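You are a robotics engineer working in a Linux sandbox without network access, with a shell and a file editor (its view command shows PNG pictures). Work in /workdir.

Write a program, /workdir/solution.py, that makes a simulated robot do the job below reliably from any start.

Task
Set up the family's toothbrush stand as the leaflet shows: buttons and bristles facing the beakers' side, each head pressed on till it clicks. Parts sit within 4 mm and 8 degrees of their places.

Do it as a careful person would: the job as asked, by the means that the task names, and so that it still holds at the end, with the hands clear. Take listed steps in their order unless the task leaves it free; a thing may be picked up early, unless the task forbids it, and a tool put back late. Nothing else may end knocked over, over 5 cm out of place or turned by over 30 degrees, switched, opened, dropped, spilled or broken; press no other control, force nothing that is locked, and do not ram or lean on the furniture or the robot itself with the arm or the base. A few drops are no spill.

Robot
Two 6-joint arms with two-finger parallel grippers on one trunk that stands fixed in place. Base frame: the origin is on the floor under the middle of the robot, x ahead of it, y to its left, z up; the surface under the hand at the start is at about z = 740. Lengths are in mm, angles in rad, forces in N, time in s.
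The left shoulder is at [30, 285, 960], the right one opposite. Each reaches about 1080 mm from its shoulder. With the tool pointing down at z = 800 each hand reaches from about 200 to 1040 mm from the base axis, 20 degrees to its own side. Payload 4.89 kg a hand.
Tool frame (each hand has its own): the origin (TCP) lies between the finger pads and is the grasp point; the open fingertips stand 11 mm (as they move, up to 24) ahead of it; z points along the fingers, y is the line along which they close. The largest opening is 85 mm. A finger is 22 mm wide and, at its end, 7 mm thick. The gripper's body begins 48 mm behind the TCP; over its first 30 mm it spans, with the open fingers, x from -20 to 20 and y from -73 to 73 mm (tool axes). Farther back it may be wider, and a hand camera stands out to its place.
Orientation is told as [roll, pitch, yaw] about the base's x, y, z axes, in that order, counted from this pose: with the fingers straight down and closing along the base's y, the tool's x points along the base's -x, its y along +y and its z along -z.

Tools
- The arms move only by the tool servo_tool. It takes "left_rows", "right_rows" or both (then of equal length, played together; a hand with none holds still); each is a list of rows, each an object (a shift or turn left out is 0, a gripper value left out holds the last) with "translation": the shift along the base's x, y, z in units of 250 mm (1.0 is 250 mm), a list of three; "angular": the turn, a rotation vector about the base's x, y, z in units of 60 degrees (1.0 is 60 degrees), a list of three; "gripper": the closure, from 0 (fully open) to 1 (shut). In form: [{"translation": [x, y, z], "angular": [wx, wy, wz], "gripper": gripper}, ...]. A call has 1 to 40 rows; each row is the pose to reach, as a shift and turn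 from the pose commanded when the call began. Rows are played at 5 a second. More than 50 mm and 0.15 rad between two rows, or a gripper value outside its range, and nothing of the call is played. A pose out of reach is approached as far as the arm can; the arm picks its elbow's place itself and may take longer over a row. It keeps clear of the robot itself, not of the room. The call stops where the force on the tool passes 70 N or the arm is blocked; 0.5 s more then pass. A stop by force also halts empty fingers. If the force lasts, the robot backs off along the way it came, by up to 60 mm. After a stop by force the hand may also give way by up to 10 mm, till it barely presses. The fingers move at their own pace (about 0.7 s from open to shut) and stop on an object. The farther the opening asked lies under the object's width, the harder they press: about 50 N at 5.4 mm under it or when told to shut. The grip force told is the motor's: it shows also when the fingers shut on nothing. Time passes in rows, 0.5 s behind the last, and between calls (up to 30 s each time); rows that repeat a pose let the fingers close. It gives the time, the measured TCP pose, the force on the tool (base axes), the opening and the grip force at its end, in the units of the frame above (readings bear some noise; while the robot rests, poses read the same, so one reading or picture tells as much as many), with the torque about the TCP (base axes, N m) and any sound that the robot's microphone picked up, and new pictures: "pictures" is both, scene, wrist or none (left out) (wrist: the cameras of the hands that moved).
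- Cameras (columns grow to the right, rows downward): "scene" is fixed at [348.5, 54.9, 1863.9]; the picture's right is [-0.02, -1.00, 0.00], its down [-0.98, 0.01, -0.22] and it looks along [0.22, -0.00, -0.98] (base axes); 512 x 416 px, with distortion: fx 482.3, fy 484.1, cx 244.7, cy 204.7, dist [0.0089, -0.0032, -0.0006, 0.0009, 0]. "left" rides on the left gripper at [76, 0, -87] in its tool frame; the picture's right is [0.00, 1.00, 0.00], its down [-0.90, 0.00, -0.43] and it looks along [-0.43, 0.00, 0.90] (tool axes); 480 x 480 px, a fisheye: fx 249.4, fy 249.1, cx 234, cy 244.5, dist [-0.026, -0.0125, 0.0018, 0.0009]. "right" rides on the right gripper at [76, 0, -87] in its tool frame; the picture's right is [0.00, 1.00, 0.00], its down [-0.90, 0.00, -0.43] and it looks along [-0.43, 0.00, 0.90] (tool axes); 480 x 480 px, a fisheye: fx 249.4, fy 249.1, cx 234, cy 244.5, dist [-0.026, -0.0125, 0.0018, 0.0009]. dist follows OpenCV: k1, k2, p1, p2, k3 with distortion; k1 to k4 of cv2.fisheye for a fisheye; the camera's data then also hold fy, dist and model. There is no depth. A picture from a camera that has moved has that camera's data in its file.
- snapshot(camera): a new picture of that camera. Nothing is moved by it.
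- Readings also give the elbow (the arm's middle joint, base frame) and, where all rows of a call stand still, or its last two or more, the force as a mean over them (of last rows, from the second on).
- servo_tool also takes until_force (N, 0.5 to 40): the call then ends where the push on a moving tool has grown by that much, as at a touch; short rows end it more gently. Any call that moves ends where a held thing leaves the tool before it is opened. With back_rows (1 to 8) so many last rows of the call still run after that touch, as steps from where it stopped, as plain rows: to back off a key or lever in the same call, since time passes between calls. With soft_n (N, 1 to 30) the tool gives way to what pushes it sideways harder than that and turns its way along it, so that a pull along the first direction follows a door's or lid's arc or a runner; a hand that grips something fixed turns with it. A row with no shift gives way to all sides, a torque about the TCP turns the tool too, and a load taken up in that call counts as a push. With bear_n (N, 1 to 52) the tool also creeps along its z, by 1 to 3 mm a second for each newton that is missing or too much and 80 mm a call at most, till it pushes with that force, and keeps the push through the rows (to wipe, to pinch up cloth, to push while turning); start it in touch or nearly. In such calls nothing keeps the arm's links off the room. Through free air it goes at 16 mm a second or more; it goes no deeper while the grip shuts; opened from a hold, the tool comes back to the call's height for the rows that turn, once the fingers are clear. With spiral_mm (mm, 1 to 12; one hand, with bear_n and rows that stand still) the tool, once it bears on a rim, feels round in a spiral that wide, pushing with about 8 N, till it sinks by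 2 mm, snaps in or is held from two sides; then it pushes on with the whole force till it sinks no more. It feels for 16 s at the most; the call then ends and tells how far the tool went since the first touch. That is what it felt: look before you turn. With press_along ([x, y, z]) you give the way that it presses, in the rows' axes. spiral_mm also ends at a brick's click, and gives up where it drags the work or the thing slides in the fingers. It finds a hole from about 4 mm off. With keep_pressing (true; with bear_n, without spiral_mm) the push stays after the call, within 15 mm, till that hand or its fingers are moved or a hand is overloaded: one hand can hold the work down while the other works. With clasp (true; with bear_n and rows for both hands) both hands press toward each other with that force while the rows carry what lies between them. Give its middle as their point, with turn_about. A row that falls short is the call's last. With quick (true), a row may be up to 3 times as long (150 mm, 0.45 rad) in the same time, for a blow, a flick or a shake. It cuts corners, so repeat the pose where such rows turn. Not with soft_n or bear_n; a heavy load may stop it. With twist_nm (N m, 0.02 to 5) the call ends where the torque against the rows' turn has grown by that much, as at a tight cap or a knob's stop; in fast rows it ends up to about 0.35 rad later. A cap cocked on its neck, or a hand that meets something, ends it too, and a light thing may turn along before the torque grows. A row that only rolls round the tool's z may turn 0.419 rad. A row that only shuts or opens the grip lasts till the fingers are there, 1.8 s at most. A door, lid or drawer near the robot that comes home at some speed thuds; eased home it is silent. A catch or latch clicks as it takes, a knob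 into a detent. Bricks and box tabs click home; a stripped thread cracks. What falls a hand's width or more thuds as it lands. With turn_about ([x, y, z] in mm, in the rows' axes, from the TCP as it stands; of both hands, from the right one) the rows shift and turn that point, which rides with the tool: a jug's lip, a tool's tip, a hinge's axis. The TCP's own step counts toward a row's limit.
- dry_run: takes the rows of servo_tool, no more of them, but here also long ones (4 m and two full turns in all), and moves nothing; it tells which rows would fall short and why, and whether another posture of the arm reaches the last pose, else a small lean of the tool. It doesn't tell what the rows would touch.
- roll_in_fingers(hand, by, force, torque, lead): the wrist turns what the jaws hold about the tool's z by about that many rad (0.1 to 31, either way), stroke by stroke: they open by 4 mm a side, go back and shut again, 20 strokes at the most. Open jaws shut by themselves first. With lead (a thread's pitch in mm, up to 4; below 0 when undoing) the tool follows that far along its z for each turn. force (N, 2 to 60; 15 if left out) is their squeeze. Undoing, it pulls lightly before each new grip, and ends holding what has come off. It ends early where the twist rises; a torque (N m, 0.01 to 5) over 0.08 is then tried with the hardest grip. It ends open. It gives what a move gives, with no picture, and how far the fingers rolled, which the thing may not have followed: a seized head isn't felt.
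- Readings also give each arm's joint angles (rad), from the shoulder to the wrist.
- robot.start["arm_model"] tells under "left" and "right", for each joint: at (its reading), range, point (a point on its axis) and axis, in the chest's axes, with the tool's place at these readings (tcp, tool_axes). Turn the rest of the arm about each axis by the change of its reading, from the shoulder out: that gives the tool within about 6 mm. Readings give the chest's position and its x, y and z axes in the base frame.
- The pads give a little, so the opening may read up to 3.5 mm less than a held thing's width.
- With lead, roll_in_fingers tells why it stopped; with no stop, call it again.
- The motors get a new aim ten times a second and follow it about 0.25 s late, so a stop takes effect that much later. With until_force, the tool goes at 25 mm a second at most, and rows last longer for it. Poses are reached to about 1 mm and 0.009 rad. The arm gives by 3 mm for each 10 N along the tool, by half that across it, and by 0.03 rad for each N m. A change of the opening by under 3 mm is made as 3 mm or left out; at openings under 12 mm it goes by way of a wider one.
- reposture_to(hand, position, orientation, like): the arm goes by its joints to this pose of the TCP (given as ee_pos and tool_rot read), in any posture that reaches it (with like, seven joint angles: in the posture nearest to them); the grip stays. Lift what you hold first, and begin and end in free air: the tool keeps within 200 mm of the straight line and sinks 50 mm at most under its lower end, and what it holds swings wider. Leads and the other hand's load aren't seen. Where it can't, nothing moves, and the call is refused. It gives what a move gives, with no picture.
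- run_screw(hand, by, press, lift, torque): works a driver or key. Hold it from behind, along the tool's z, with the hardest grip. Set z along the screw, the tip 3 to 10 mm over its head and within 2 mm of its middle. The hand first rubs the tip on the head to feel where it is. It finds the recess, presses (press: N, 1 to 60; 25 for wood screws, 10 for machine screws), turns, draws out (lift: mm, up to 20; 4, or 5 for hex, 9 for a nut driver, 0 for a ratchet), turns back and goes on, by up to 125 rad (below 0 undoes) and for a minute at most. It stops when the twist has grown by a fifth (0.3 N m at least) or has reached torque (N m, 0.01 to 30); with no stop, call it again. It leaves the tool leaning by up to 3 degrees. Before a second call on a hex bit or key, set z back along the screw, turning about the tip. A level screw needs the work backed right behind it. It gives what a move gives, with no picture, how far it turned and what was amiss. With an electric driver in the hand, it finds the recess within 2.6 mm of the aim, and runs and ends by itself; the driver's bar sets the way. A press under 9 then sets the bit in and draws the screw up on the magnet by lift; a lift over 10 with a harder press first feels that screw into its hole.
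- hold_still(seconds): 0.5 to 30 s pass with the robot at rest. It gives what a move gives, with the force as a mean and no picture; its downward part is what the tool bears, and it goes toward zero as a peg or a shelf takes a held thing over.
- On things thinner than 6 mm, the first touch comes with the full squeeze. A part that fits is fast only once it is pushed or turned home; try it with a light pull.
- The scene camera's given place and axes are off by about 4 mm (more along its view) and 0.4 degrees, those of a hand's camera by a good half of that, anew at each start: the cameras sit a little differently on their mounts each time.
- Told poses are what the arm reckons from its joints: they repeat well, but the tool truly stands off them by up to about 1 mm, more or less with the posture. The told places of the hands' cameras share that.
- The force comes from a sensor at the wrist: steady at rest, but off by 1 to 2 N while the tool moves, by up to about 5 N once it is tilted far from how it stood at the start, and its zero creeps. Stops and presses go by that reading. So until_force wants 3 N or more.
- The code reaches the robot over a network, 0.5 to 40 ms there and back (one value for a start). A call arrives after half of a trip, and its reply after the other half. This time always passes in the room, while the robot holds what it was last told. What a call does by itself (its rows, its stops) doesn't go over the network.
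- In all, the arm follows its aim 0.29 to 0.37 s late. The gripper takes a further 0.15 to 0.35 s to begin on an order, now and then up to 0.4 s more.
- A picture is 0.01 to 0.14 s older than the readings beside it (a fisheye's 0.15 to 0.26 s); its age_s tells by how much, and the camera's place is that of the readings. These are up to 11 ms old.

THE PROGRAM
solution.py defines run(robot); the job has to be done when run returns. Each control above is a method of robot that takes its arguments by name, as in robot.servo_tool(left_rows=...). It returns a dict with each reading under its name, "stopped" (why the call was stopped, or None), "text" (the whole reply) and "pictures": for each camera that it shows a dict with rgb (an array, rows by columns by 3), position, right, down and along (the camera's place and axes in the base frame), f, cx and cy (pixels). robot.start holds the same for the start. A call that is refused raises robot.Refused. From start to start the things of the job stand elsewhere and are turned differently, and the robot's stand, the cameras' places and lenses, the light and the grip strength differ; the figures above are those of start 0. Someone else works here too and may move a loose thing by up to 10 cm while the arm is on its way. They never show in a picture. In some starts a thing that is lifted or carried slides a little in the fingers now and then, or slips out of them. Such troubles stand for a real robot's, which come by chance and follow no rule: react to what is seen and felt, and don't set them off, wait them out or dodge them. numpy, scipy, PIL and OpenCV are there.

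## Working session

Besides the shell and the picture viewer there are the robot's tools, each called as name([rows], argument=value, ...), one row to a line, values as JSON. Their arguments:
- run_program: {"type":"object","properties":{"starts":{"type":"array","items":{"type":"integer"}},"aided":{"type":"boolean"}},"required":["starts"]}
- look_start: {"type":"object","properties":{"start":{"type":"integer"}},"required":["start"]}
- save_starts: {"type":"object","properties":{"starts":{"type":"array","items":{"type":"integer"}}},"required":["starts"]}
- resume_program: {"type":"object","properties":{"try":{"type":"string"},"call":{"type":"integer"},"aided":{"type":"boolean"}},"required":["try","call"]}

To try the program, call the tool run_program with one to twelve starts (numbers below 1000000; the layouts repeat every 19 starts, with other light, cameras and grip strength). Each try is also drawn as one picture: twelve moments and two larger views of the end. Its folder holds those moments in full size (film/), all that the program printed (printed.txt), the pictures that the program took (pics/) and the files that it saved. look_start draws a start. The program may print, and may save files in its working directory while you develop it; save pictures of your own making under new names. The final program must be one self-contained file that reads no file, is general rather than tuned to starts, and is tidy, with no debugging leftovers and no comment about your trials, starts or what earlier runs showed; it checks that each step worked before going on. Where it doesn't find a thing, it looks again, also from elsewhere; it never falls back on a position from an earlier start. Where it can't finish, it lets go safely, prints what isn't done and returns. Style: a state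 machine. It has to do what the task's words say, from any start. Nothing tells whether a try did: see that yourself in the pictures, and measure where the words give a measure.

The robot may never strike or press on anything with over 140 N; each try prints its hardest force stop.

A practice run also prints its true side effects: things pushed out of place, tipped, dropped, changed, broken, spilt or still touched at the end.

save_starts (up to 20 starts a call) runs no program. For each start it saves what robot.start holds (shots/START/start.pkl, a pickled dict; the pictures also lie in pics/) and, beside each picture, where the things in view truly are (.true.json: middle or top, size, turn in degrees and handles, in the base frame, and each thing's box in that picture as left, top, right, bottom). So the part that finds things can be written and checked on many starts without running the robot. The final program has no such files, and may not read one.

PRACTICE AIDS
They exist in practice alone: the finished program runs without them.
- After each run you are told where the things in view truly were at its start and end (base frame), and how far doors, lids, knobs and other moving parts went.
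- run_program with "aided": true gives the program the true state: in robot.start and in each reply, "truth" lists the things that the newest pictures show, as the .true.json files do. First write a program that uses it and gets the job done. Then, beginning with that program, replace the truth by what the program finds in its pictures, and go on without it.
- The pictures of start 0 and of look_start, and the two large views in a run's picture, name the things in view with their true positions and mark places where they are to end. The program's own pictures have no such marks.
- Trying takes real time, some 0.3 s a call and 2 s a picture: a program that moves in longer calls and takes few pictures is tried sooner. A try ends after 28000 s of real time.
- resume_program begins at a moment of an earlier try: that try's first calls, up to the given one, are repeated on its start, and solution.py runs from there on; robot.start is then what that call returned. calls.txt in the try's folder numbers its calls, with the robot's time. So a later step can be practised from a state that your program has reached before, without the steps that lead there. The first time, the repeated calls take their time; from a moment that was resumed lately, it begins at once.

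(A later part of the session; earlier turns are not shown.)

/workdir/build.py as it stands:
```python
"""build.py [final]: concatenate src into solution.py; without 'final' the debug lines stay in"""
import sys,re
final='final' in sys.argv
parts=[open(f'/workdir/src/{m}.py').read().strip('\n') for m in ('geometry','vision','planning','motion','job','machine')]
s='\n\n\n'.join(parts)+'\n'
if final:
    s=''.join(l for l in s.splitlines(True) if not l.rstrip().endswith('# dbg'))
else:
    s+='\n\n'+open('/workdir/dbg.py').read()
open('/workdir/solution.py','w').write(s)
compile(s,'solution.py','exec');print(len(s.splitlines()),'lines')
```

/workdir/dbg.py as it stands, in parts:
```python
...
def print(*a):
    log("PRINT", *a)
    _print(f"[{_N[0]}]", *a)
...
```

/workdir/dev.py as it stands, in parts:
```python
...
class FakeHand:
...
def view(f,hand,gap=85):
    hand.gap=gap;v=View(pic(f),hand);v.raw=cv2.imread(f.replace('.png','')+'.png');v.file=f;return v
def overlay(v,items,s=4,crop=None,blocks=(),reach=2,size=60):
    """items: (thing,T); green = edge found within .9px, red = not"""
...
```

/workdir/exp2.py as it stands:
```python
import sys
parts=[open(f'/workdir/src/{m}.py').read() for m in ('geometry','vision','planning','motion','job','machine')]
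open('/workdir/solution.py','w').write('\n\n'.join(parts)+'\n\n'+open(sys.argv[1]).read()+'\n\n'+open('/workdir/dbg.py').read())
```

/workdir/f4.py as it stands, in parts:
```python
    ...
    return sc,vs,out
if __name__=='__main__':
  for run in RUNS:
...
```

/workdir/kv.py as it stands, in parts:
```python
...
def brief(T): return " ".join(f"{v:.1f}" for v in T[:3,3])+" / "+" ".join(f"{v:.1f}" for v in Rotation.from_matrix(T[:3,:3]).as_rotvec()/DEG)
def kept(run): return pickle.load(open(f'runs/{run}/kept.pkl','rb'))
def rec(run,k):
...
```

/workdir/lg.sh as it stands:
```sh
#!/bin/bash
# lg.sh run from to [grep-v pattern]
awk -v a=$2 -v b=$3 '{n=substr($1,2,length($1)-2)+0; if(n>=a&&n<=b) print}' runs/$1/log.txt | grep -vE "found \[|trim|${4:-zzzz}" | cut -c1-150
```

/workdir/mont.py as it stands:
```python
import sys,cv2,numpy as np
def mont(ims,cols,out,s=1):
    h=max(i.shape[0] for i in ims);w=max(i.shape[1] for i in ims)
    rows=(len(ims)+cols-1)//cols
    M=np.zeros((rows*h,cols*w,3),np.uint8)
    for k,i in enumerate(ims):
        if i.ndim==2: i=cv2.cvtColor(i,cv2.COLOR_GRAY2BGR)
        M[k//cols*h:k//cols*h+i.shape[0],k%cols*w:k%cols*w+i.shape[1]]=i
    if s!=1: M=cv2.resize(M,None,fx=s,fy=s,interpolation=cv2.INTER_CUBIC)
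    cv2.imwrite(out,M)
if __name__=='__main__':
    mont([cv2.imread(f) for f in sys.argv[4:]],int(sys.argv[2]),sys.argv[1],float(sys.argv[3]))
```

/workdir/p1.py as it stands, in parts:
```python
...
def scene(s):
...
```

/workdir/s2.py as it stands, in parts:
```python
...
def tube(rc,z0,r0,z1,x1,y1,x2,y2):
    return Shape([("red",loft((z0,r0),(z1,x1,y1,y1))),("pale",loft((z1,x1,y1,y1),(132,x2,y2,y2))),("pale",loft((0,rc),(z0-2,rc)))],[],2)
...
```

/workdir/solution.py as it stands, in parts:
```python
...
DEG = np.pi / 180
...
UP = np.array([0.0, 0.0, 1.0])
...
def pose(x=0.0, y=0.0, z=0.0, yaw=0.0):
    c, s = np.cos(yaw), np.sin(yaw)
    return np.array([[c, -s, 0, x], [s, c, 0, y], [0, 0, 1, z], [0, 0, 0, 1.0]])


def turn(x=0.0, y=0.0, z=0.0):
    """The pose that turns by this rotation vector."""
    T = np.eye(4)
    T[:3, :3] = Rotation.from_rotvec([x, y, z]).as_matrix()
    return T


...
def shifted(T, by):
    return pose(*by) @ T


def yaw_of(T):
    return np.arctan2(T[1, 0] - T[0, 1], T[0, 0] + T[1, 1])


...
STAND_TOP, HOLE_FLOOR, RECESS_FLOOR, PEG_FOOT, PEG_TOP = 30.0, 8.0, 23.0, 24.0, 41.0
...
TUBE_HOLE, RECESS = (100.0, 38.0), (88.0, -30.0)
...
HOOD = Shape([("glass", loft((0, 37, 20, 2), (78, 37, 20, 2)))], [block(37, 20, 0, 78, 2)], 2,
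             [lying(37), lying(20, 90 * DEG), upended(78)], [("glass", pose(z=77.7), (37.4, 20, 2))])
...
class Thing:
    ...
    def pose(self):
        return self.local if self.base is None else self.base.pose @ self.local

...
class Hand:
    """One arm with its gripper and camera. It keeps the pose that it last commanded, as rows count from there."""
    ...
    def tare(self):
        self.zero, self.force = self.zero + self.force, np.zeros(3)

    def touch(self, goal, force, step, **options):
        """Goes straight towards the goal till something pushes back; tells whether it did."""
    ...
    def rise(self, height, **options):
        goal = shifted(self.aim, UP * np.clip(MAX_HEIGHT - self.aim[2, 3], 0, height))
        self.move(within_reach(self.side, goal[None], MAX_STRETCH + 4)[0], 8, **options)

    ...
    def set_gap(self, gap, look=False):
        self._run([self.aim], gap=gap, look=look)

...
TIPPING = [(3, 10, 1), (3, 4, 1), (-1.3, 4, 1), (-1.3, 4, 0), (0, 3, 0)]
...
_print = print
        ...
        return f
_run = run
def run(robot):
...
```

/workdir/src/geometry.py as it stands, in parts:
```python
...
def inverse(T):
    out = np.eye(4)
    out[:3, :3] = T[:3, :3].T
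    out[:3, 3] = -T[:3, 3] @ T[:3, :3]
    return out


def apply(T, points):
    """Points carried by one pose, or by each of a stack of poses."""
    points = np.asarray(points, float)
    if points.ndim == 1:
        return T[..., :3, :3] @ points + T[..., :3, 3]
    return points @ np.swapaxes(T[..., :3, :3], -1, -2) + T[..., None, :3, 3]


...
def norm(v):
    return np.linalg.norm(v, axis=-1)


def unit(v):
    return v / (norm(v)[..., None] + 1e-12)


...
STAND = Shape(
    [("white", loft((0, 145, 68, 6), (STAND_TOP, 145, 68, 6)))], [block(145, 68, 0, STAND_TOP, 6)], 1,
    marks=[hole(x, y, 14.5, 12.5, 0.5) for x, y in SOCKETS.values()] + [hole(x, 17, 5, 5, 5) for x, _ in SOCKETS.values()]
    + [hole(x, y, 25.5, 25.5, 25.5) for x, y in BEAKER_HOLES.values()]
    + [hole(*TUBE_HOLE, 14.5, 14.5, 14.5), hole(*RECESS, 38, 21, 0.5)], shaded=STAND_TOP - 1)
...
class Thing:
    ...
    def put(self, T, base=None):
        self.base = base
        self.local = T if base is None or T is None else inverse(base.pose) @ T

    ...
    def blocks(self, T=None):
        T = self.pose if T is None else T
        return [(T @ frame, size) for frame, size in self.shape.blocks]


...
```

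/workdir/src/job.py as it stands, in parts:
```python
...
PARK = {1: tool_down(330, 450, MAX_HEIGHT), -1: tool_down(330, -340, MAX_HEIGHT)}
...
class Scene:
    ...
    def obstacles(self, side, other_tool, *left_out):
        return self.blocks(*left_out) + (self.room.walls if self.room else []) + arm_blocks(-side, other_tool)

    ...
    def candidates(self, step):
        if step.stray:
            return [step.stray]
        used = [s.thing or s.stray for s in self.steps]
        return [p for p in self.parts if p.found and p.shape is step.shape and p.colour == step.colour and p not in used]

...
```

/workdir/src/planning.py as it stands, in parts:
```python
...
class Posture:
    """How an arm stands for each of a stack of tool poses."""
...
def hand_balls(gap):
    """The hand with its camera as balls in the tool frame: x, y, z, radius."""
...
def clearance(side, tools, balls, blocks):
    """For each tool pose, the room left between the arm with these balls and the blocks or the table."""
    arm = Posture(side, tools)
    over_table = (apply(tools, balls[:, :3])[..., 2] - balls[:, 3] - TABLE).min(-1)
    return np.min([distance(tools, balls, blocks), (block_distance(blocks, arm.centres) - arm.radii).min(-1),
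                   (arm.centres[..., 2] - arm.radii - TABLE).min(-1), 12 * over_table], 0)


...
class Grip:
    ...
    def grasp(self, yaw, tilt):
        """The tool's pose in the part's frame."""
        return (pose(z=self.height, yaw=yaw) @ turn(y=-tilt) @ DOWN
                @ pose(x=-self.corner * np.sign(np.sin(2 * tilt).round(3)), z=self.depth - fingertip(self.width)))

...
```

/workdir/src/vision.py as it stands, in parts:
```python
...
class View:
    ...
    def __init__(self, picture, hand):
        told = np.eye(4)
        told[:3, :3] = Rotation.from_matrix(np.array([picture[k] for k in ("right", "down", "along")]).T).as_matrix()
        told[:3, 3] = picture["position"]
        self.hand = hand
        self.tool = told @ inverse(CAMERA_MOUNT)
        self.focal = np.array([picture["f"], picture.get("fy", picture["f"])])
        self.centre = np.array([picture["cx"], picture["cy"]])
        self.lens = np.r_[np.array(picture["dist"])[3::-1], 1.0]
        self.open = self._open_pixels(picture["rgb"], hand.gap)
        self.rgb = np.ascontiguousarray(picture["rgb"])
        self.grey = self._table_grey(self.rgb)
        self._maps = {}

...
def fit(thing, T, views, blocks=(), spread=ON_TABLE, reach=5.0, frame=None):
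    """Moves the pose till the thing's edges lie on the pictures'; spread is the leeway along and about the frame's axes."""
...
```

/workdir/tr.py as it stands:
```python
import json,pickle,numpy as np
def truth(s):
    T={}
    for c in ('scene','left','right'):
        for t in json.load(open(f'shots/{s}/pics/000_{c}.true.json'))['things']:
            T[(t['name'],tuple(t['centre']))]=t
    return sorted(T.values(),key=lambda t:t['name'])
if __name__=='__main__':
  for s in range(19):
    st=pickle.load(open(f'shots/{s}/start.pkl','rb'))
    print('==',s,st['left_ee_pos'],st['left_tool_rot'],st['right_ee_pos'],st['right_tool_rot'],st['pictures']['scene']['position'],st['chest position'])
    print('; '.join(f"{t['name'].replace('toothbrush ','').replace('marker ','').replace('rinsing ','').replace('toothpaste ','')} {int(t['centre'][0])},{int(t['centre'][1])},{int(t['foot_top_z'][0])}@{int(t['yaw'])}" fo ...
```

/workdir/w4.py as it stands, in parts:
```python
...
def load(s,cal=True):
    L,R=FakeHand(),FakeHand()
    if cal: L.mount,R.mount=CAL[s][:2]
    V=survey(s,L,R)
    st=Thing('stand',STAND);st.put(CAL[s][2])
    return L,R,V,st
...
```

View /workdir/v/b.png

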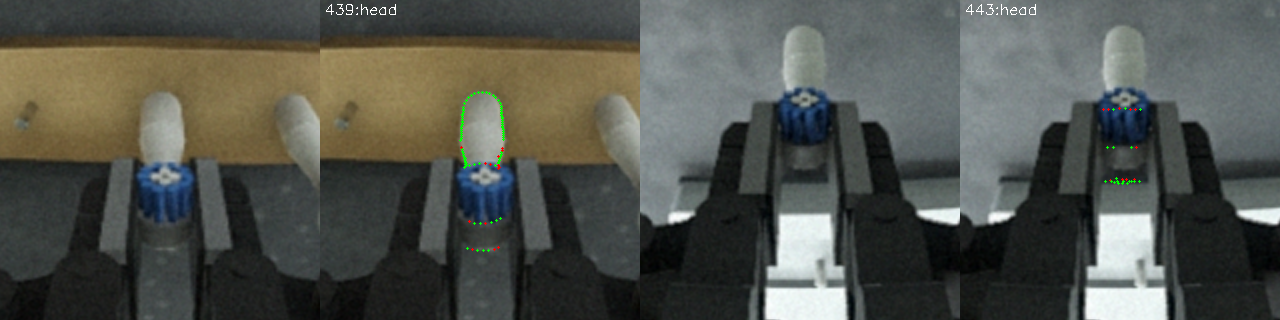

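```bash
cd /workdir && cat > g2.py <<'EOF'
"""g2.py run call x y z [size]: crops of the pictures taken in the few calls before `call`, round a point"""
from dev import *
def pics_before(run,call,n,x,y,z):
    fs=sorted(glob.glob(f"runs/{run}/pics/*_*.png"),key=lambda f:int(os.path.basename(f).split('_')[0]))
    fs=[f for f in fs if 'scene' not in f]
    num=lambda f:int(os.path.basename(f).split('_')[0])
    out=[]
    for f in fs:
        if call-6<=num(f)<=call*1.35+10:
            j=json.load(open(f[:-3]+'json'));e=np.array(j['position'])
            d=np.array([x,y,z])-e
            if norm(d)<330 and unit(d)@np.array(j['along'])>0.9: out.append(f)
    return out[:n]
if __name__=='__main__':
    ims=[]
    for a in sys.argv[1:]:
        run,call,x,y,z,size=a.split(',')
        for f in pics_before(run,int(call),3,float(x),float(y),float(z)):
            v=view(f,FakeHand());im=overlay(v,[],2,(float(x),float(y),float(z)),size=int(size));im=cv2.resize(im,(300,300))
            cv2.putText(im,run[4:]+' '+os.path.basename(f),(4,14),0,.45,(255,255,255));ims.append(im)
    mont(ims,3,'v/a.png')
EOF
python g2.py 017_start2,725,573,116,756,130 017_start5,465,505,9,752,130 017_start0,467,613,-130,766,100 017_start5,325,657,-93,778,100 017_start7,304,763,-50,751,80
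```

```text
(no output)
```

View /workdir/v/a.png

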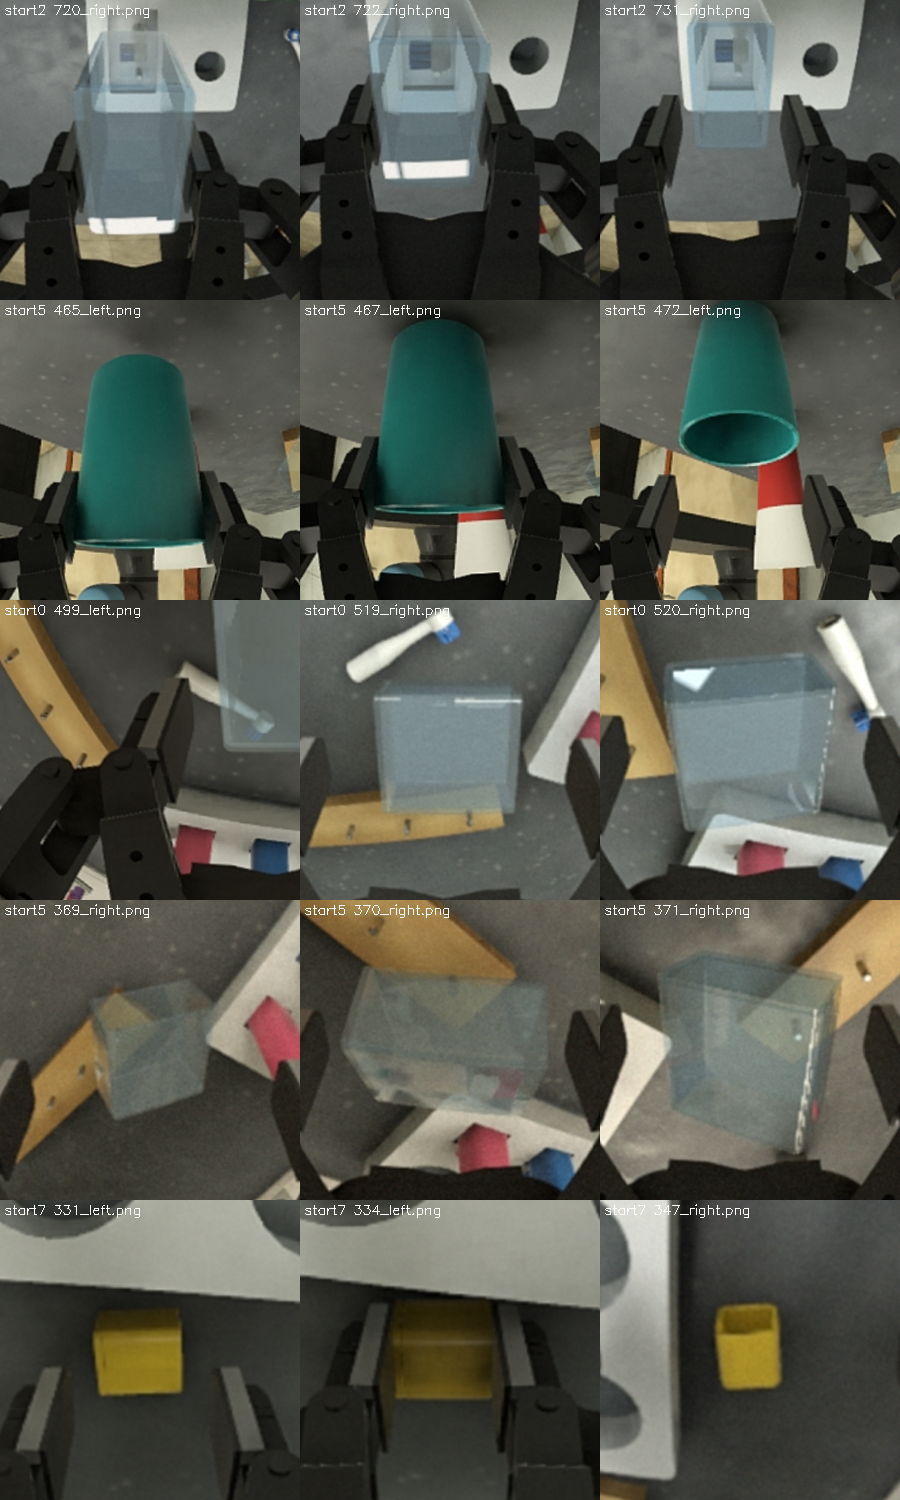

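```bash
cd /workdir && n=$(grep -n "== hood" runs/017_start6/log.txt | head -1 | sed -E 's/.*\[([0-9]+)\].*/\1/'); ./lg.sh 017_start6 $n $((n+27)) "head pan" | cut -c1-110; grep -h "found \[" runs/017_start6/log.txt | cut -c1-60; grep -h "verify" runs/017_start6/log.txt | tail -4 | cut -c1-100; ./lg.sh 017_start5 461 484 "head pan|sought" | cut -c1-130
```

```text
[507]   refit head -0.1 -0.7 -0.7 / -0.8 -0.5 1.3 0.42 0.54 0.82 77
[507]   verify 0.2 -1.2 -0.7 / -0.8 -0.5 1.3 (array([0.3]), array([0.9])) heard: snap
[507] == hood right 0 0.2 0
[510]   refit hood 0.8 0.9 -0.0 / -0.0 0.0 0.1 0.32 0.74 0.87 384
[513] grip 40.0 18.5 [ 0.1 -0.1  0.5]
[513]   refit hood -0.3 0.1 -0.0 / -0.1 -0.5 0.1 0.46 0.50 0.73 260
[515]   slide -2.5 0.57 0.51
[515]   refit stand 1.0 0.1 0.2 / 0.0 -0.0 -0.0 0.63 0.90 0.99 553
[515]   miss -0.5 0.1 79.8 / -0.1 -0.4 0.3
[517]   slide -2.5 0.63 0.54
[517]   refit stand -0.2 -0.1 0.2 / 0.0 -0.0 0.0 0.83 0.90 0.99 529
[517]   miss 0.5 0.1 12.0 / -0.0 0.1 -0.2
[519]   tip 1 0 False [ 0.1  0.  -0.5] 0.5 -0.2 0.3 / -0.2 -0.0 -0.1
[520]   tip 1 1 False [-0.2  0.2  0.7] 0.6 -0.5 0.2 / -0.2 -0.0 -0.1
[521]   tip 1 2 False [-1.5 -3.4  1.5] -0.9 -1.0 -0.1 / 0.1 -0.4 -0.2
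[522]   tip 1 3 False [-2.  -1.7  0.7] -0.6 -0.8 -0.3 / 0.1 -0.3 -0.2
[523]   tip 1 4 False [3.3 2.5 0.4] 0.5 1.7 -0.6 / -0.8 0.1 -0.1
[524]   insert [0 0] True 0.3 of 7.0 [-0.   0.1 -0.4]
[526]   refit hood 2.6 2.8 3.2 / 3.1 -0.9 2.4 0.22 0.52 0.69 281
[526]   verify 3.2 4.9 3.3 / 3.1 -0.9 2.4 (array([0.3]), array([1.])) 
[526] == purple beaker left 0 1.1 10
[530]   refit purple beaker -0.8 1.1 0.0 / -0.0 -0.0 0.2 0.51 0.73 0.95 190
[533] grip 52.1 18.4 [0.7 0.1 1.1]
[533]   refit purple beaker -0.2 0.9 0.0 / 0.0 -0.1 0.0 0.37 0.73 0.90 159
[15] found [('stand', [717.9, 18.6, 740.0], -59), ('rack', [
[112] found [('stand', [717.9, 18.4, 740.2], -60), ('rack', 
[253] found [('stand', [718.0, 18.4, 740.3], -60), ('rack', 
[279] found [('stand', [717.9, 18.7, 740.3], -60), ('rack', 
[359] found [('stand', [718.1, 18.5, 739.7], -60), ('rack', 
[409] found [('stand', [718.2, 18.7, 739.7], -59), ('rack', 
[563] found [('stand', [722.4, 15.9, 740.2], -58), ('rack', 
[613] found [('stand', [722.5, 16.1, 740.2], -58), ('rack', 
[678] found [('stand', [722.4, 15.9, 740.6], -58), ('rack', 
[526]   verify 3.2 4.9 3.3 / 3.1 -0.9 2.4 (array([0.3]), array([1.])) 
[542]   verify -0.9 0.6 -0.2 / 0.9 0.7 1.0 (array([0.5]), array([0.7])) 
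[654]   verify -0.0 0.0 0.0 / 0.0 0.0 -0.0 (array([0.5]), array([0.7])) 
[669]   verify 1.3 0.2 -0.3 / 0.8 -3.1 3.1 (array([0.1]), array([0.9])) 
[465]   lies tube [(np.float64(0.53), np.float64(0.35), 96), (np.float64(0.49), np.float64(0.43), 96), (np.float64(0.3), np.float6
[465]   identified tube [505.3   8.8 751.9] 96 -117 0.52 3
[465] == setting the tube down left 90 7.4 50
[468]   refit tube 0.7 -1.3 0.0 / 0.0 -0.0 0.8 0.30 0.60 0.81 182
[471] grip 34.3 13.2 [-0.1  0.4  3.3]
[471]   refit tube -2.8 1.3 -0.0 / 0.1 -0.0 0.3 0.32 0.42 0.56 101
[473]   slide -4.0 0.34 0.15
[473]   refit tube 1.5 -0.3 -5.1 / -0.1 -8.6 -0.1 0.34 0.50 0.60 108
[474]   slide 6.0 0.49 0.25
[474]   miss -0.2 0.2 41.5 / 0.0 0.2 0.0
[476]   slide 6.0 0.47 0.26
[476]   miss 0.1 -0.2 5.3 / -0.0 0.2 0.0
[478]   insert [0 0] True -1.4 of 0.0 [ 0.4 -0.8  2. ]
[484]   lies tube [(np.float64(0.14), np.float64(0.11), 96), (np.float64(0.13), np.float64(0.11), 96), (np.float64(0.09), np.float
[484]   identified tube [579.9  51.1 752.1] 96 -102 0.14 4
```

```bash
cd /workdir && cat > g2.py <<'EOF'
"""g2.py run,call,x,y,z,size[,n]: crops of the close pictures taken just before the survey/examine at `call`, round a point"""
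from dev import *
def first_pic(run,call):
    """picture files carry a running number that grows faster than the call number; use the times"""
    t={int(l.split()[0]):float(l.split()[1]) for l in open(f'runs/{run}/calls.txt')}
    return t
if __name__=='__main__':
    f=sorted(glob.glob('runs/017_start5/pics/*.json'))[40];print(f,open(f).read()[:600])
EOF
python g2.py; grep -c . runs/017_start5/calls.txt; cut -d' ' -f4 runs/017_start5/calls.txt | sort | uniq -c; ls runs/017_start5/pics | sort -n | tail -2
```

```text
runs/017_start5/pics/105_left.json {"position": [385.5, -74.4, 870.3], "right": [-0.2925, 0.9563, -0.0027], "down": [0.8635, 0.2653, 0.4289], "along": [0.4108, 0.1231, -0.9033], "f": 249.4, "cx": 234.0, "cy": 244.5, "fy": 249.1, "dist": [-0.026, -0.0125, 0.0018, 0.0009], "model": "fisheye", "age_s": 0.161}
580
    580 servo_tool
639_right.json
639_right.png
```

```bash
cd /workdir && python - <<'EOF'
from kv import *
run='017_start6';K=kept(run)
ims=[]
for c,n in ((517,'hood'),(517,'stand'),(526,'hood')):
    k=[k for k in K if k['call']==c and n in k['name']][0]
    v,t,b=rec(run,k);print(v.file,k['gap'])
    st=[T for nn,s,cc,T,me in k['things'] if nn=='stand'][0]
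    mid=apply(st,[88,-30,40])
    S=Thing('s',STAND)
    if n=='hood':
        ims.append(overlay(v,[],2,mid,size=130)); ims.append(overlay(v,[(t,k['after']),(S,st)],2,mid,[],1.5,130))
        r=fit(S,st,[v],b+t.blocks(k['after']),reach=6);print(brief(inverse(st)@r.pose),r.share)
mont(ims,2,'v/a.png')
EOF
grep -h TEXT runs/017_start6/log.txt | cut -c1-100 | awk '{$1="";print}' | sort | uniq -c | sort -rn | head; sed -n 515,527p runs/017_start6/calls.txt | tr '\n' ' '
```

```text
runs/017_start6/pics/575_right.png 40.0
-0.2 -0.1 0.0 / 0.0 -0.0 0.0 0.9963302752293578
runs/017_start6/pics/575_right.png 40.0
runs/017_start6/pics/584_right.png 46.5
4.6 2.3 -0.0 / 0.0 0.0 1.6 0.9709401709401709
      3  TEXT heard: thud
515 1257.9 s servo_tool 516 1259.4 s servo_tool 517 1263.1 s servo_tool 518 1264.5 s servo_tool 519 1266.6 s servo_tool 520 1268.1 s servo_tool 521 1269.8 s servo_tool 522 1272.0 s servo_tool 523 1273.3 s servo_tool 524 1274.7 s servo_tool 525 1276.2 s servo_tool 526 1278.5 s servo_tool 527 1283.5 s servo_tool 
```

View /workdir/v/a.png

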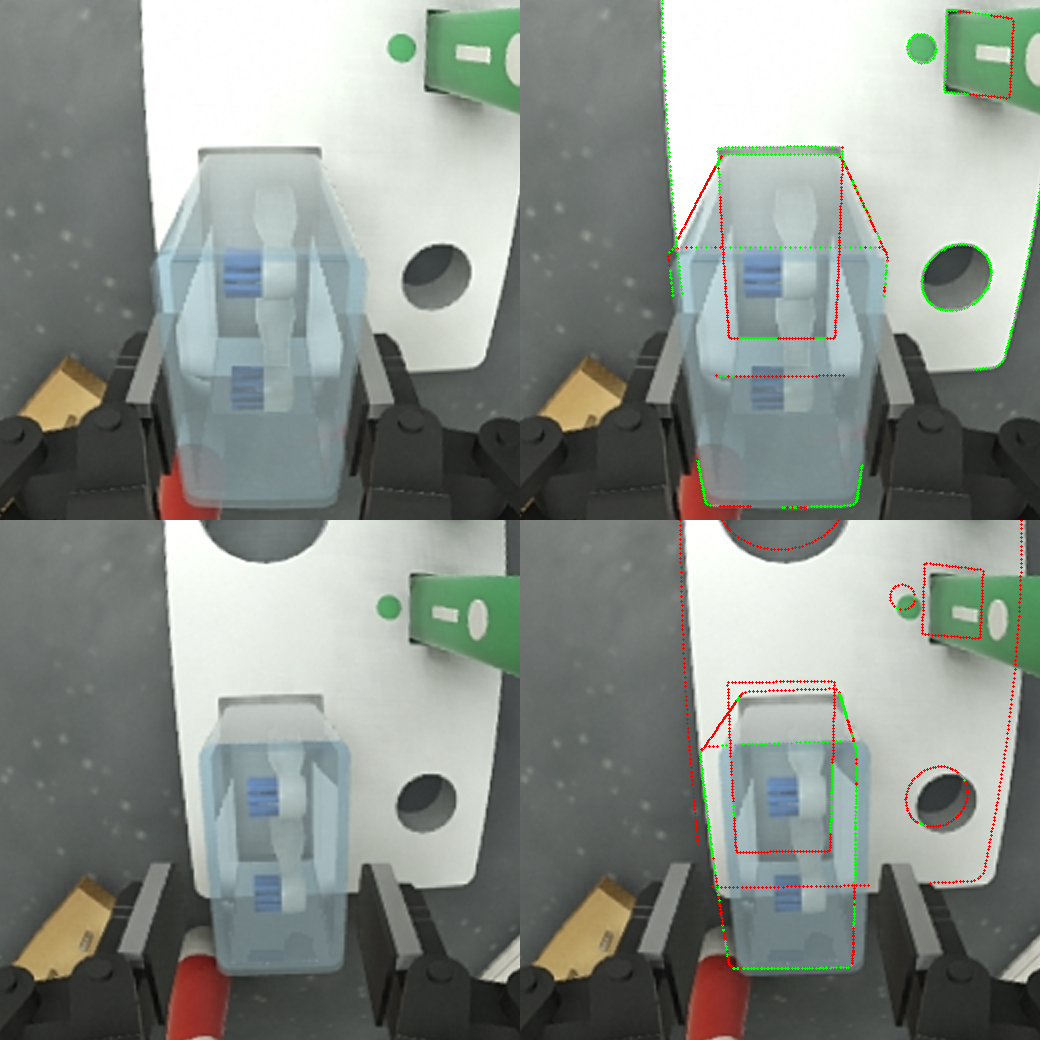

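```bash
cd /workdir && cat > e4.py <<'EOF'
def run(robot):
    def tell(tag):
        r = robot.snapshot(camera="right")
        t = r.get("truth"); t = t["things"] if isinstance(t, dict) else t
        _print(tag, [(e["name"][:12], np.round(e["centre"], 1).tolist(), round(e["yaw"], 1), e.get("tilt")) for e in t if "stand" in e["name"] or "hood" in e["name"]], hand.pose[:3, 3].round(1), hand.force.round(1))
    hand = Hand(robot, "right")
    tell("begin")
    hand.tare()
    hand.touch(shifted(hand.aim, -UP * 8), 4, 2.5); tell("down")
    hand.set_gap(46); tell("open")
    hand.rise(35); tell("up")
EOF
python exp2.py e4.py; sed -i 's/^_run = run$/_run = run; run_ = 0/' solution.py; python - <<'EOF'
s=open('/workdir/solution.py').read()
i=s.index('_run = run; run_')
open('/workdir/solution.py','w').write(s[:i])
EOF
```

```text
(no output)
```

resume_program(try="017_start6", call=523, aided=true)

```text
start 6: the program ran to its end; ended at 1278 s after 7 calls; force stops 0; side effects: none; picture: runs/018_start6/film.png
truly, at the start (base frame, mm): toothbrush stand middle [718.0, 19.0, 760.0], turned -59.0 degrees; pink toothbrush handle middle [923.0, 375.0, 819.0], turned -110.0 degrees; pink marker ring middle [589.0, -218.0, 744.0], turned -127.0 degrees; head cover middle [559.0, 304.0, 753.0], turned -104.0 degrees; blue toothbrush handle middle [936.0, 134.0, 819.0], turned -88.0 degrees; blue marker ring middle [844.0, -448.0, 744.0], turned -149.0 degrees; head cover middle [636.0, 499.0, 753.0], turned 115.0 degrees; green toothbrush handle middle [816.0, 332.0, 819.0], turned -62.0 degrees; green marker ring middle [583.0, -394.0, 744.0], turned -33.0 degrees; head cover middle [693.0, 495.0, 753.0], turned 130.0 degrees; purple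 rinsing beaker middle [530.0, 86.0, 780.0], turned -126.0 degrees; teal rinsing beaker middle [932.0, 205.0, 780.0], turned -121.0 degrees; clear hood middle [797.0, -289.0, 779.0], turned 6.0 degrees; red toothpaste tube middle [767.0, -190.0, 806.0], turned 84.0 degrees; brush head middle [700.0, -209.0, 788.0], turned -104.0 degrees; brush head middle [689.0, -254.0, 788.0], turned -104.0 degrees
truly, at the end (base frame, mm): toothbrush stand middle [722.0, 16.0, 760.0], turned -58.0 degrees; pink toothbrush handle middle [699.0, 125.0, 827.0], turned -58.0 degrees; pink marker ring middle [699.0, 125.0, 882.0], turned -123.0 degrees; head cover middle [757.0, 21.0, 945.0], turned 122.0 degrees; blue toothbrush handle middle [731.0, 74.0, 827.0], turned -58.0 degrees; blue marker ring middle [730.0, 75.0, 882.0], turned -152.0 degrees; head cover middle [694.0, 122.0, 945.0], turned 124.0 degrees; green toothbrush handle middle [762.0, 24.0, 827.0], turned -58.0 degrees; green marker ring middle [762.0, 23.0, 882.0], turned 3.0 degrees; head cover middle [726.0, 72.0, 945.0], turned 123.0 degrees; purple rinsing beaker middle [530.0, 86.0, 780.0], turned -126.0 degrees; teal rinsing beaker middle [932.0, 205.0, 780.0], turned -121.0 degrees; clear hood middle [742.0, -74.0, 805.0], turned -59.0 degrees; red toothpaste tube middle [767.0, -190.0, 806.0], turned 84.0 degrees; brush head middle [754.0, -88.0, 797.0], turned -58.0 degrees; brush head middle [735.0, -58.0, 797.0], turned -59.0 degrees
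begin [('toothbrush s', [722.0, 16.0, 760.0], -58.0, 0), ('clear hood', [738.0, -69.0, 814.0], -60.0, 14)] [738.9 -72.5 839.5] [3.2 2.6 0.2]
down [('toothbrush s', [722.0, 16.0, 760.0], -58.0, 0), ('clear hood', [738.0, -69.0, 811.0], -60.0, 14)] [739.1 -72.5 836.5] [-2.  -1.8 -0.9]
open [('toothbrush s', [722.0, 16.0, 760.0], -58.0, 0), ('clear hood', [742.0, -74.0, 806.0], -59.0, 6)] [738.  -73.7 837.1] [-3.2 -2.2 -0.2]
up [('toothbrush s', [722.0, 16.0, 760.0], -58.0, 0), ('clear hood', [742.0, -74.0, 805.0], -59.0, 6)] [737.7 -73.7 872.3] [-3.6 -2.4 -0.1]
```

```bash
cd /workdir && awk '/ slide /{ if ($5-$4>0.1) print}' runs/017_start6/log.txt | head; python - <<'EOF'
from kv import *
K=kept('017_start6')
k=[k for k in K if k['call']==517 and k['name']=='stand'][0]
st=k['after'];held=k['load'][2]
tool=[q for q in K if q['call']==517 and q['own']][0]['before']
goal=st@pose(*RECESS,RECESS_FLOOR);spin=0 if abs(yaw_of(inverse(goal)@tool))<1 else np.pi
x,y=-1,1;corner=HOOD.corners.max(0)*[x,y,0]
ways=[goal@pose(*corner+[-x*i,-y*i,h])@turn(-y*l*6*DEG,x*l*3.5*DEG)@pose(*-corner)@pose(yaw=spin)@inverse(held) for i,h,l in TIPPING]
open('e4.py','w').write('WAYS=np.array('+repr(np.array(ways).round(6).tolist())+''')
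def run(robot):
    def tell(tag):
        r = robot.snapshot(camera="right")
        t = r.get("truth"); t = t["things"] if isinstance(t, dict) else t
        _print(tag, [(np.round(e["centre"], 1).tolist(), round(e["yaw"], 1), e.get("tilt")) for e in t if "stand" in e["name"] or "hood" in e["name"]], hand.pose[:3, 3].round(1), hand.force.round(1), hand.gap, hand.squeeze)
    hand = Hand(robot, "right")
    hand.aim = WAYS[1]
    tell("begin")
    for k in (2, 3, 4):
        hand.touch(WAYS[k], 6, 2); tell(k)
''')
EOF
cat > resume.sh <<'EOF'
#!/bin/bash
python exp2.py $1; python - <<'EOP'
s=open('/workdir/solution.py').read()
open('/workdir/solution.py','w').write(s[:s.index('_run = run\n')])
EOP
EOF
chmod +x resume.sh; ./resume.sh e4.py
```

```text
(no output)
```

resume_program(try="017_start6", call=520, aided=true)

```text
start 6: the program ran to its end; ended at 1273 s after 7 calls; force stops 0; side effects: tb hood is still touched; picture: runs/019_start6/film.png
truly, at the start (base frame, mm): toothbrush stand middle [718.0, 19.0, 760.0], turned -59.0 degrees; pink toothbrush handle middle [923.0, 375.0, 819.0], turned -110.0 degrees; pink marker ring middle [589.0, -218.0, 744.0], turned -127.0 degrees; head cover middle [559.0, 304.0, 753.0], turned -104.0 degrees; blue toothbrush handle middle [936.0, 134.0, 819.0], turned -88.0 degrees; blue marker ring middle [844.0, -448.0, 744.0], turned -149.0 degrees; head cover middle [636.0, 499.0, 753.0], turned 115.0 degrees; green toothbrush handle middle [816.0, 332.0, 819.0], turned -62.0 degrees; green marker ring middle [583.0, -394.0, 744.0], turned -33.0 degrees; head cover middle [693.0, 495.0, 753.0], turned 130.0 degrees; purple rinsing beaker middle [530.0, 86.0, 780.0], turned -126.0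 degrees; teal rinsing beaker middle [932.0, 205.0, 780.0], turned -121.0 degrees; clear hood middle [797.0, -289.0, 779.0], turned 6.0 degrees; red toothpaste tube middle [767.0, -190.0, 806.0], turned 84.0 degrees; brush head middle [700.0, -209.0, 788.0], turned -104.0 degrees; brush head middle [689.0, -254.0, 788.0], turned -104.0 degrees
truly, at the end (base frame, mm): toothbrush stand middle [718.0, 19.0, 760.0], turned -59.0 degrees; pink toothbrush handle middle [697.0, 128.0, 827.0], turned -60.0 degrees; pink marker ring middle [697.0, 129.0, 882.0], turned -124.0 degrees; head cover middle [754.0, 23.0, 945.0], turned 120.0 degrees; blue toothbrush handle middle [728.0, 77.0, 827.0], turned -59.0 degrees; blue marker ring middle [728.0, 77.0, 882.0], turned -154.0 degrees; head cover middle [693.0, 125.0, 945.0], turned 120.0 degrees; green toothbrush handle middle [758.0, 26.0, 827.0], turned -60.0 degrees; green marker ring middle [758.0, 25.0, 882.0], turned 1.0 degrees; head cover middle [723.0, 74.0, 945.0], turned 119.0 degrees; purple rinsing beaker middle [530.0, 86.0, 780.0], turned -126.0 degrees; teal rinsing beaker middle [932.0, 205.0, 780.0], turned -121.0 degrees; clear hood middle [737.0, -72.0, 805.0], turned -59.0 degrees; red toothpaste tube middle [767.0, -190.0, 806.0], turned 84.0 degrees; brush head middle [748.0, -86.0, 797.0], turned -59.0 degrees; brush head middle [729.0, -55.0, 797.0], turned -60.0 degrees
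begin [([718.0, 19.0, 760.0], -59.0, 0), ([738.0, -71.0, 810.0], -59.0, 6)] [740.6 -69.9 843.4] [-0.3  0.3  0.5] 40.0 18.7
2 [([718.0, 19.0, 760.0], -59.0, 0), ([740.0, -67.0, 811.0], -59.0, 7)] [742.7 -65.4 843.9] [-1.6 -3.   1.1] 40.0 18.5
3 [([718.0, 19.0, 760.0], -59.0, 0), ([737.0, -71.0, 807.0], -59.0, 0)] [738.1 -72.6 839.9] [-1.2 -3.1  0.6] 40.0 18.9
4 [([718.0, 19.0, 760.0], -59.0, 0), ([737.0, -72.0, 805.0], -59.0, 1)] [738.3 -73.6 838.9] [-1.  -0.2 -0.4] 40.0 18.7
```

```bash
cd /workdir && python build.py >/dev/null; cat > g3.py <<'EOF'
from p1 import *
sc=scene(13)
print('stand',sc.stand.pose[:2,3],yaw_of(sc.stand.pose)/DEG,'table',sc.room.table[:2,3],yaw_of(sc.room.table)/DEG,'leaflet etc',[(T[:3,3].round(),s.round()) for T,s in sc.room.blocks])
for st in sc.steps[:-1]:
    th=sc.candidates(st)[0];th.put(st.goal,st.base);st.thing=th
st=sc.steps[-1];tube=sc.candidates(st)[0];print('tube',tube.pose[:2,3],yaw_of(tube.pose)/DEG,'goal',st.goal[:3,3])
for side in (1,-1):
  blocks=sc.obstacles(side,PARK[-side],tube)
  for h,dep in ((92,16),(110,12),(124,10)):
    for turn_ in (0,90,180,270):
      for tilt in (-60,-50,-40,-30,-20,20,30,40,50,60):
        g=Grip((turn_,),h,dep,44 if turn_%180 else 15,5)
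        T=st.goal@g.grasp(turn_*DEG,tilt*DEG);Ts=np.array([shifted(T,UP*z) for z in (0,15,30)])
        a=Posture(side,Ts)
        if a.stretch.max()<815:
            room=clearance(side,Ts,hand_balls(round(g.release)),blocks).min()
            if room>-8: print(side,h,turn_,tilt,a.stretch.max().round(),a.roll[0].round(1),room.round(1))
EOF
python g3.py; ls shots/13/pics 2>/dev/null | head -3
```

```text
stand [893.62 103.9 ] -27.112348475426856 table [872.  40.] -0.5 leaflet etc [(array([1127.,  592.,  840.]), array([147.,  60., 100.,  20.])), (array([1170., -550.,  840.]), array([ 53.,  49., 100.,  20.])), (array([1163., -295.,  813.]), array([212., 110., 161.,   0.]))]
tube [651.7  -34.87] 75.48862154769266 goal [999.94  92.16 748.  ]
000_left.json
000_left.png
000_left.true.json
```

```bash
cd /workdir && cat >> g3.py <<'EOF'
print('---')
for side in (1,-1):
  blocks=sc.obstacles(side,PARK[-side],tube)
  for h,dep in ((92,16),(124,10)):
    for turn_ in (0,90,180,270):
      o=[]
      for tilt in (-70,-60,-50,-40,-30,-20,-10,0,10,20,30,40,50,60,70):
        g=Grip((turn_,),h,dep,44 if turn_%180 else 15,5)
        T=st.goal@g.grasp(turn_*DEG,tilt*DEG);Ts=np.array([shifted(T,UP*z) for z in (0,15,30)])
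        a=Posture(side,Ts)
        if a.stretch.max()<860: o.append(f"{tilt}:{a.stretch.max():.0f}/{clearance(side,Ts,hand_balls(round(g.release)),blocks).min():.0f}/{a.roll[0]:.1f}")
      if o: print(side,h,turn_,*o)
EOF
python g3.py | sed -n '/---/,$p'
```

```text
---
1 92 0 10:856/-19/-0.3 20:814/-21/-0.3 30:778/-33/-0.3 40:748/-48/-0.3 50:729/-37/-0.2 60:722/-51/-0.2 70:727/-46/-0.1
1 92 180 -70:727/-46/3.0 -60:722/-51/3.0 -50:729/-37/2.9 -40:748/-48/2.9 -30:778/-33/2.9 -20:814/-21/2.9 -10:856/-4/2.9
1 124 0 20:818/-12/-0.3 30:779/-12/-0.3 40:747/-30/-0.3 50:724/-37/-0.2 60:714/-42/-0.2 70:716/-41/-0.1
1 124 180 -70:716/-41/3.0 -60:714/-42/3.0 -50:724/-37/2.9 -40:747/-30/2.9 -30:779/-20/2.9 -20:818/-18/2.9
-1 92 90 40:848/16/0.7 50:831/10/0.6 60:827/4/0.5 70:836/-4/0.4
-1 92 270 -70:836/-4/-2.7 -60:827/4/-2.6 -50:831/10/-2.5 -40:848/16/-2.4
-1 124 90 40:848/20/0.7 50:829/22/0.6 60:821/25/0.6 70:827/20/0.4
-1 124 270 -70:827/18/-2.7 -60:821/25/-2.6 -50:829/22/-2.5 -40:848/20/-2.4
```

look_start(start=13)

```text
t: 0.0
left_ee_pos: [662.6, 274.4, 1000.6]
left_tool_rot: [0.0, 0.0, 0.0]
left_contact_force: [0.0, 0.0, 0.0]
left_torque: [0.0, 0.0, 0.0]
left_finger_gap: 85.2
left_grip_force: 0.1
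left_joint angles: [0.019, 0.316, 0.0, 1.569, 1.885, 1.571, 0.019]
left_elbow: [192.1, 409.9, 1364.0]
right_ee_pos: [520.5, -207.7, 1077.3]
right_tool_rot: [0.0, 0.0, 0.0]
right_contact_force: [0.0, 0.0, 0.0]
right_torque: [0.0, 0.0, 0.0]
right_finger_gap: 85.2
right_grip_force: 0.1
right_joint angles: [0.164, 0.005, 0.0, 1.733, 1.74, 1.571, 0.164]
right_elbow: [61.0, -413.0, 1384.9]
chest position: [0.1, 0.1, 960.0]
chest axes: [[1.0, -0.0002, 0.0], [0.0002, 1.0, 0.0], [0.0, 0.0, 1.0]]
pictures: runs/020_start13/pics/000_scene.png, runs/020_start13/pics/000_right.png, runs/020_start13/pics/000_left.png
```

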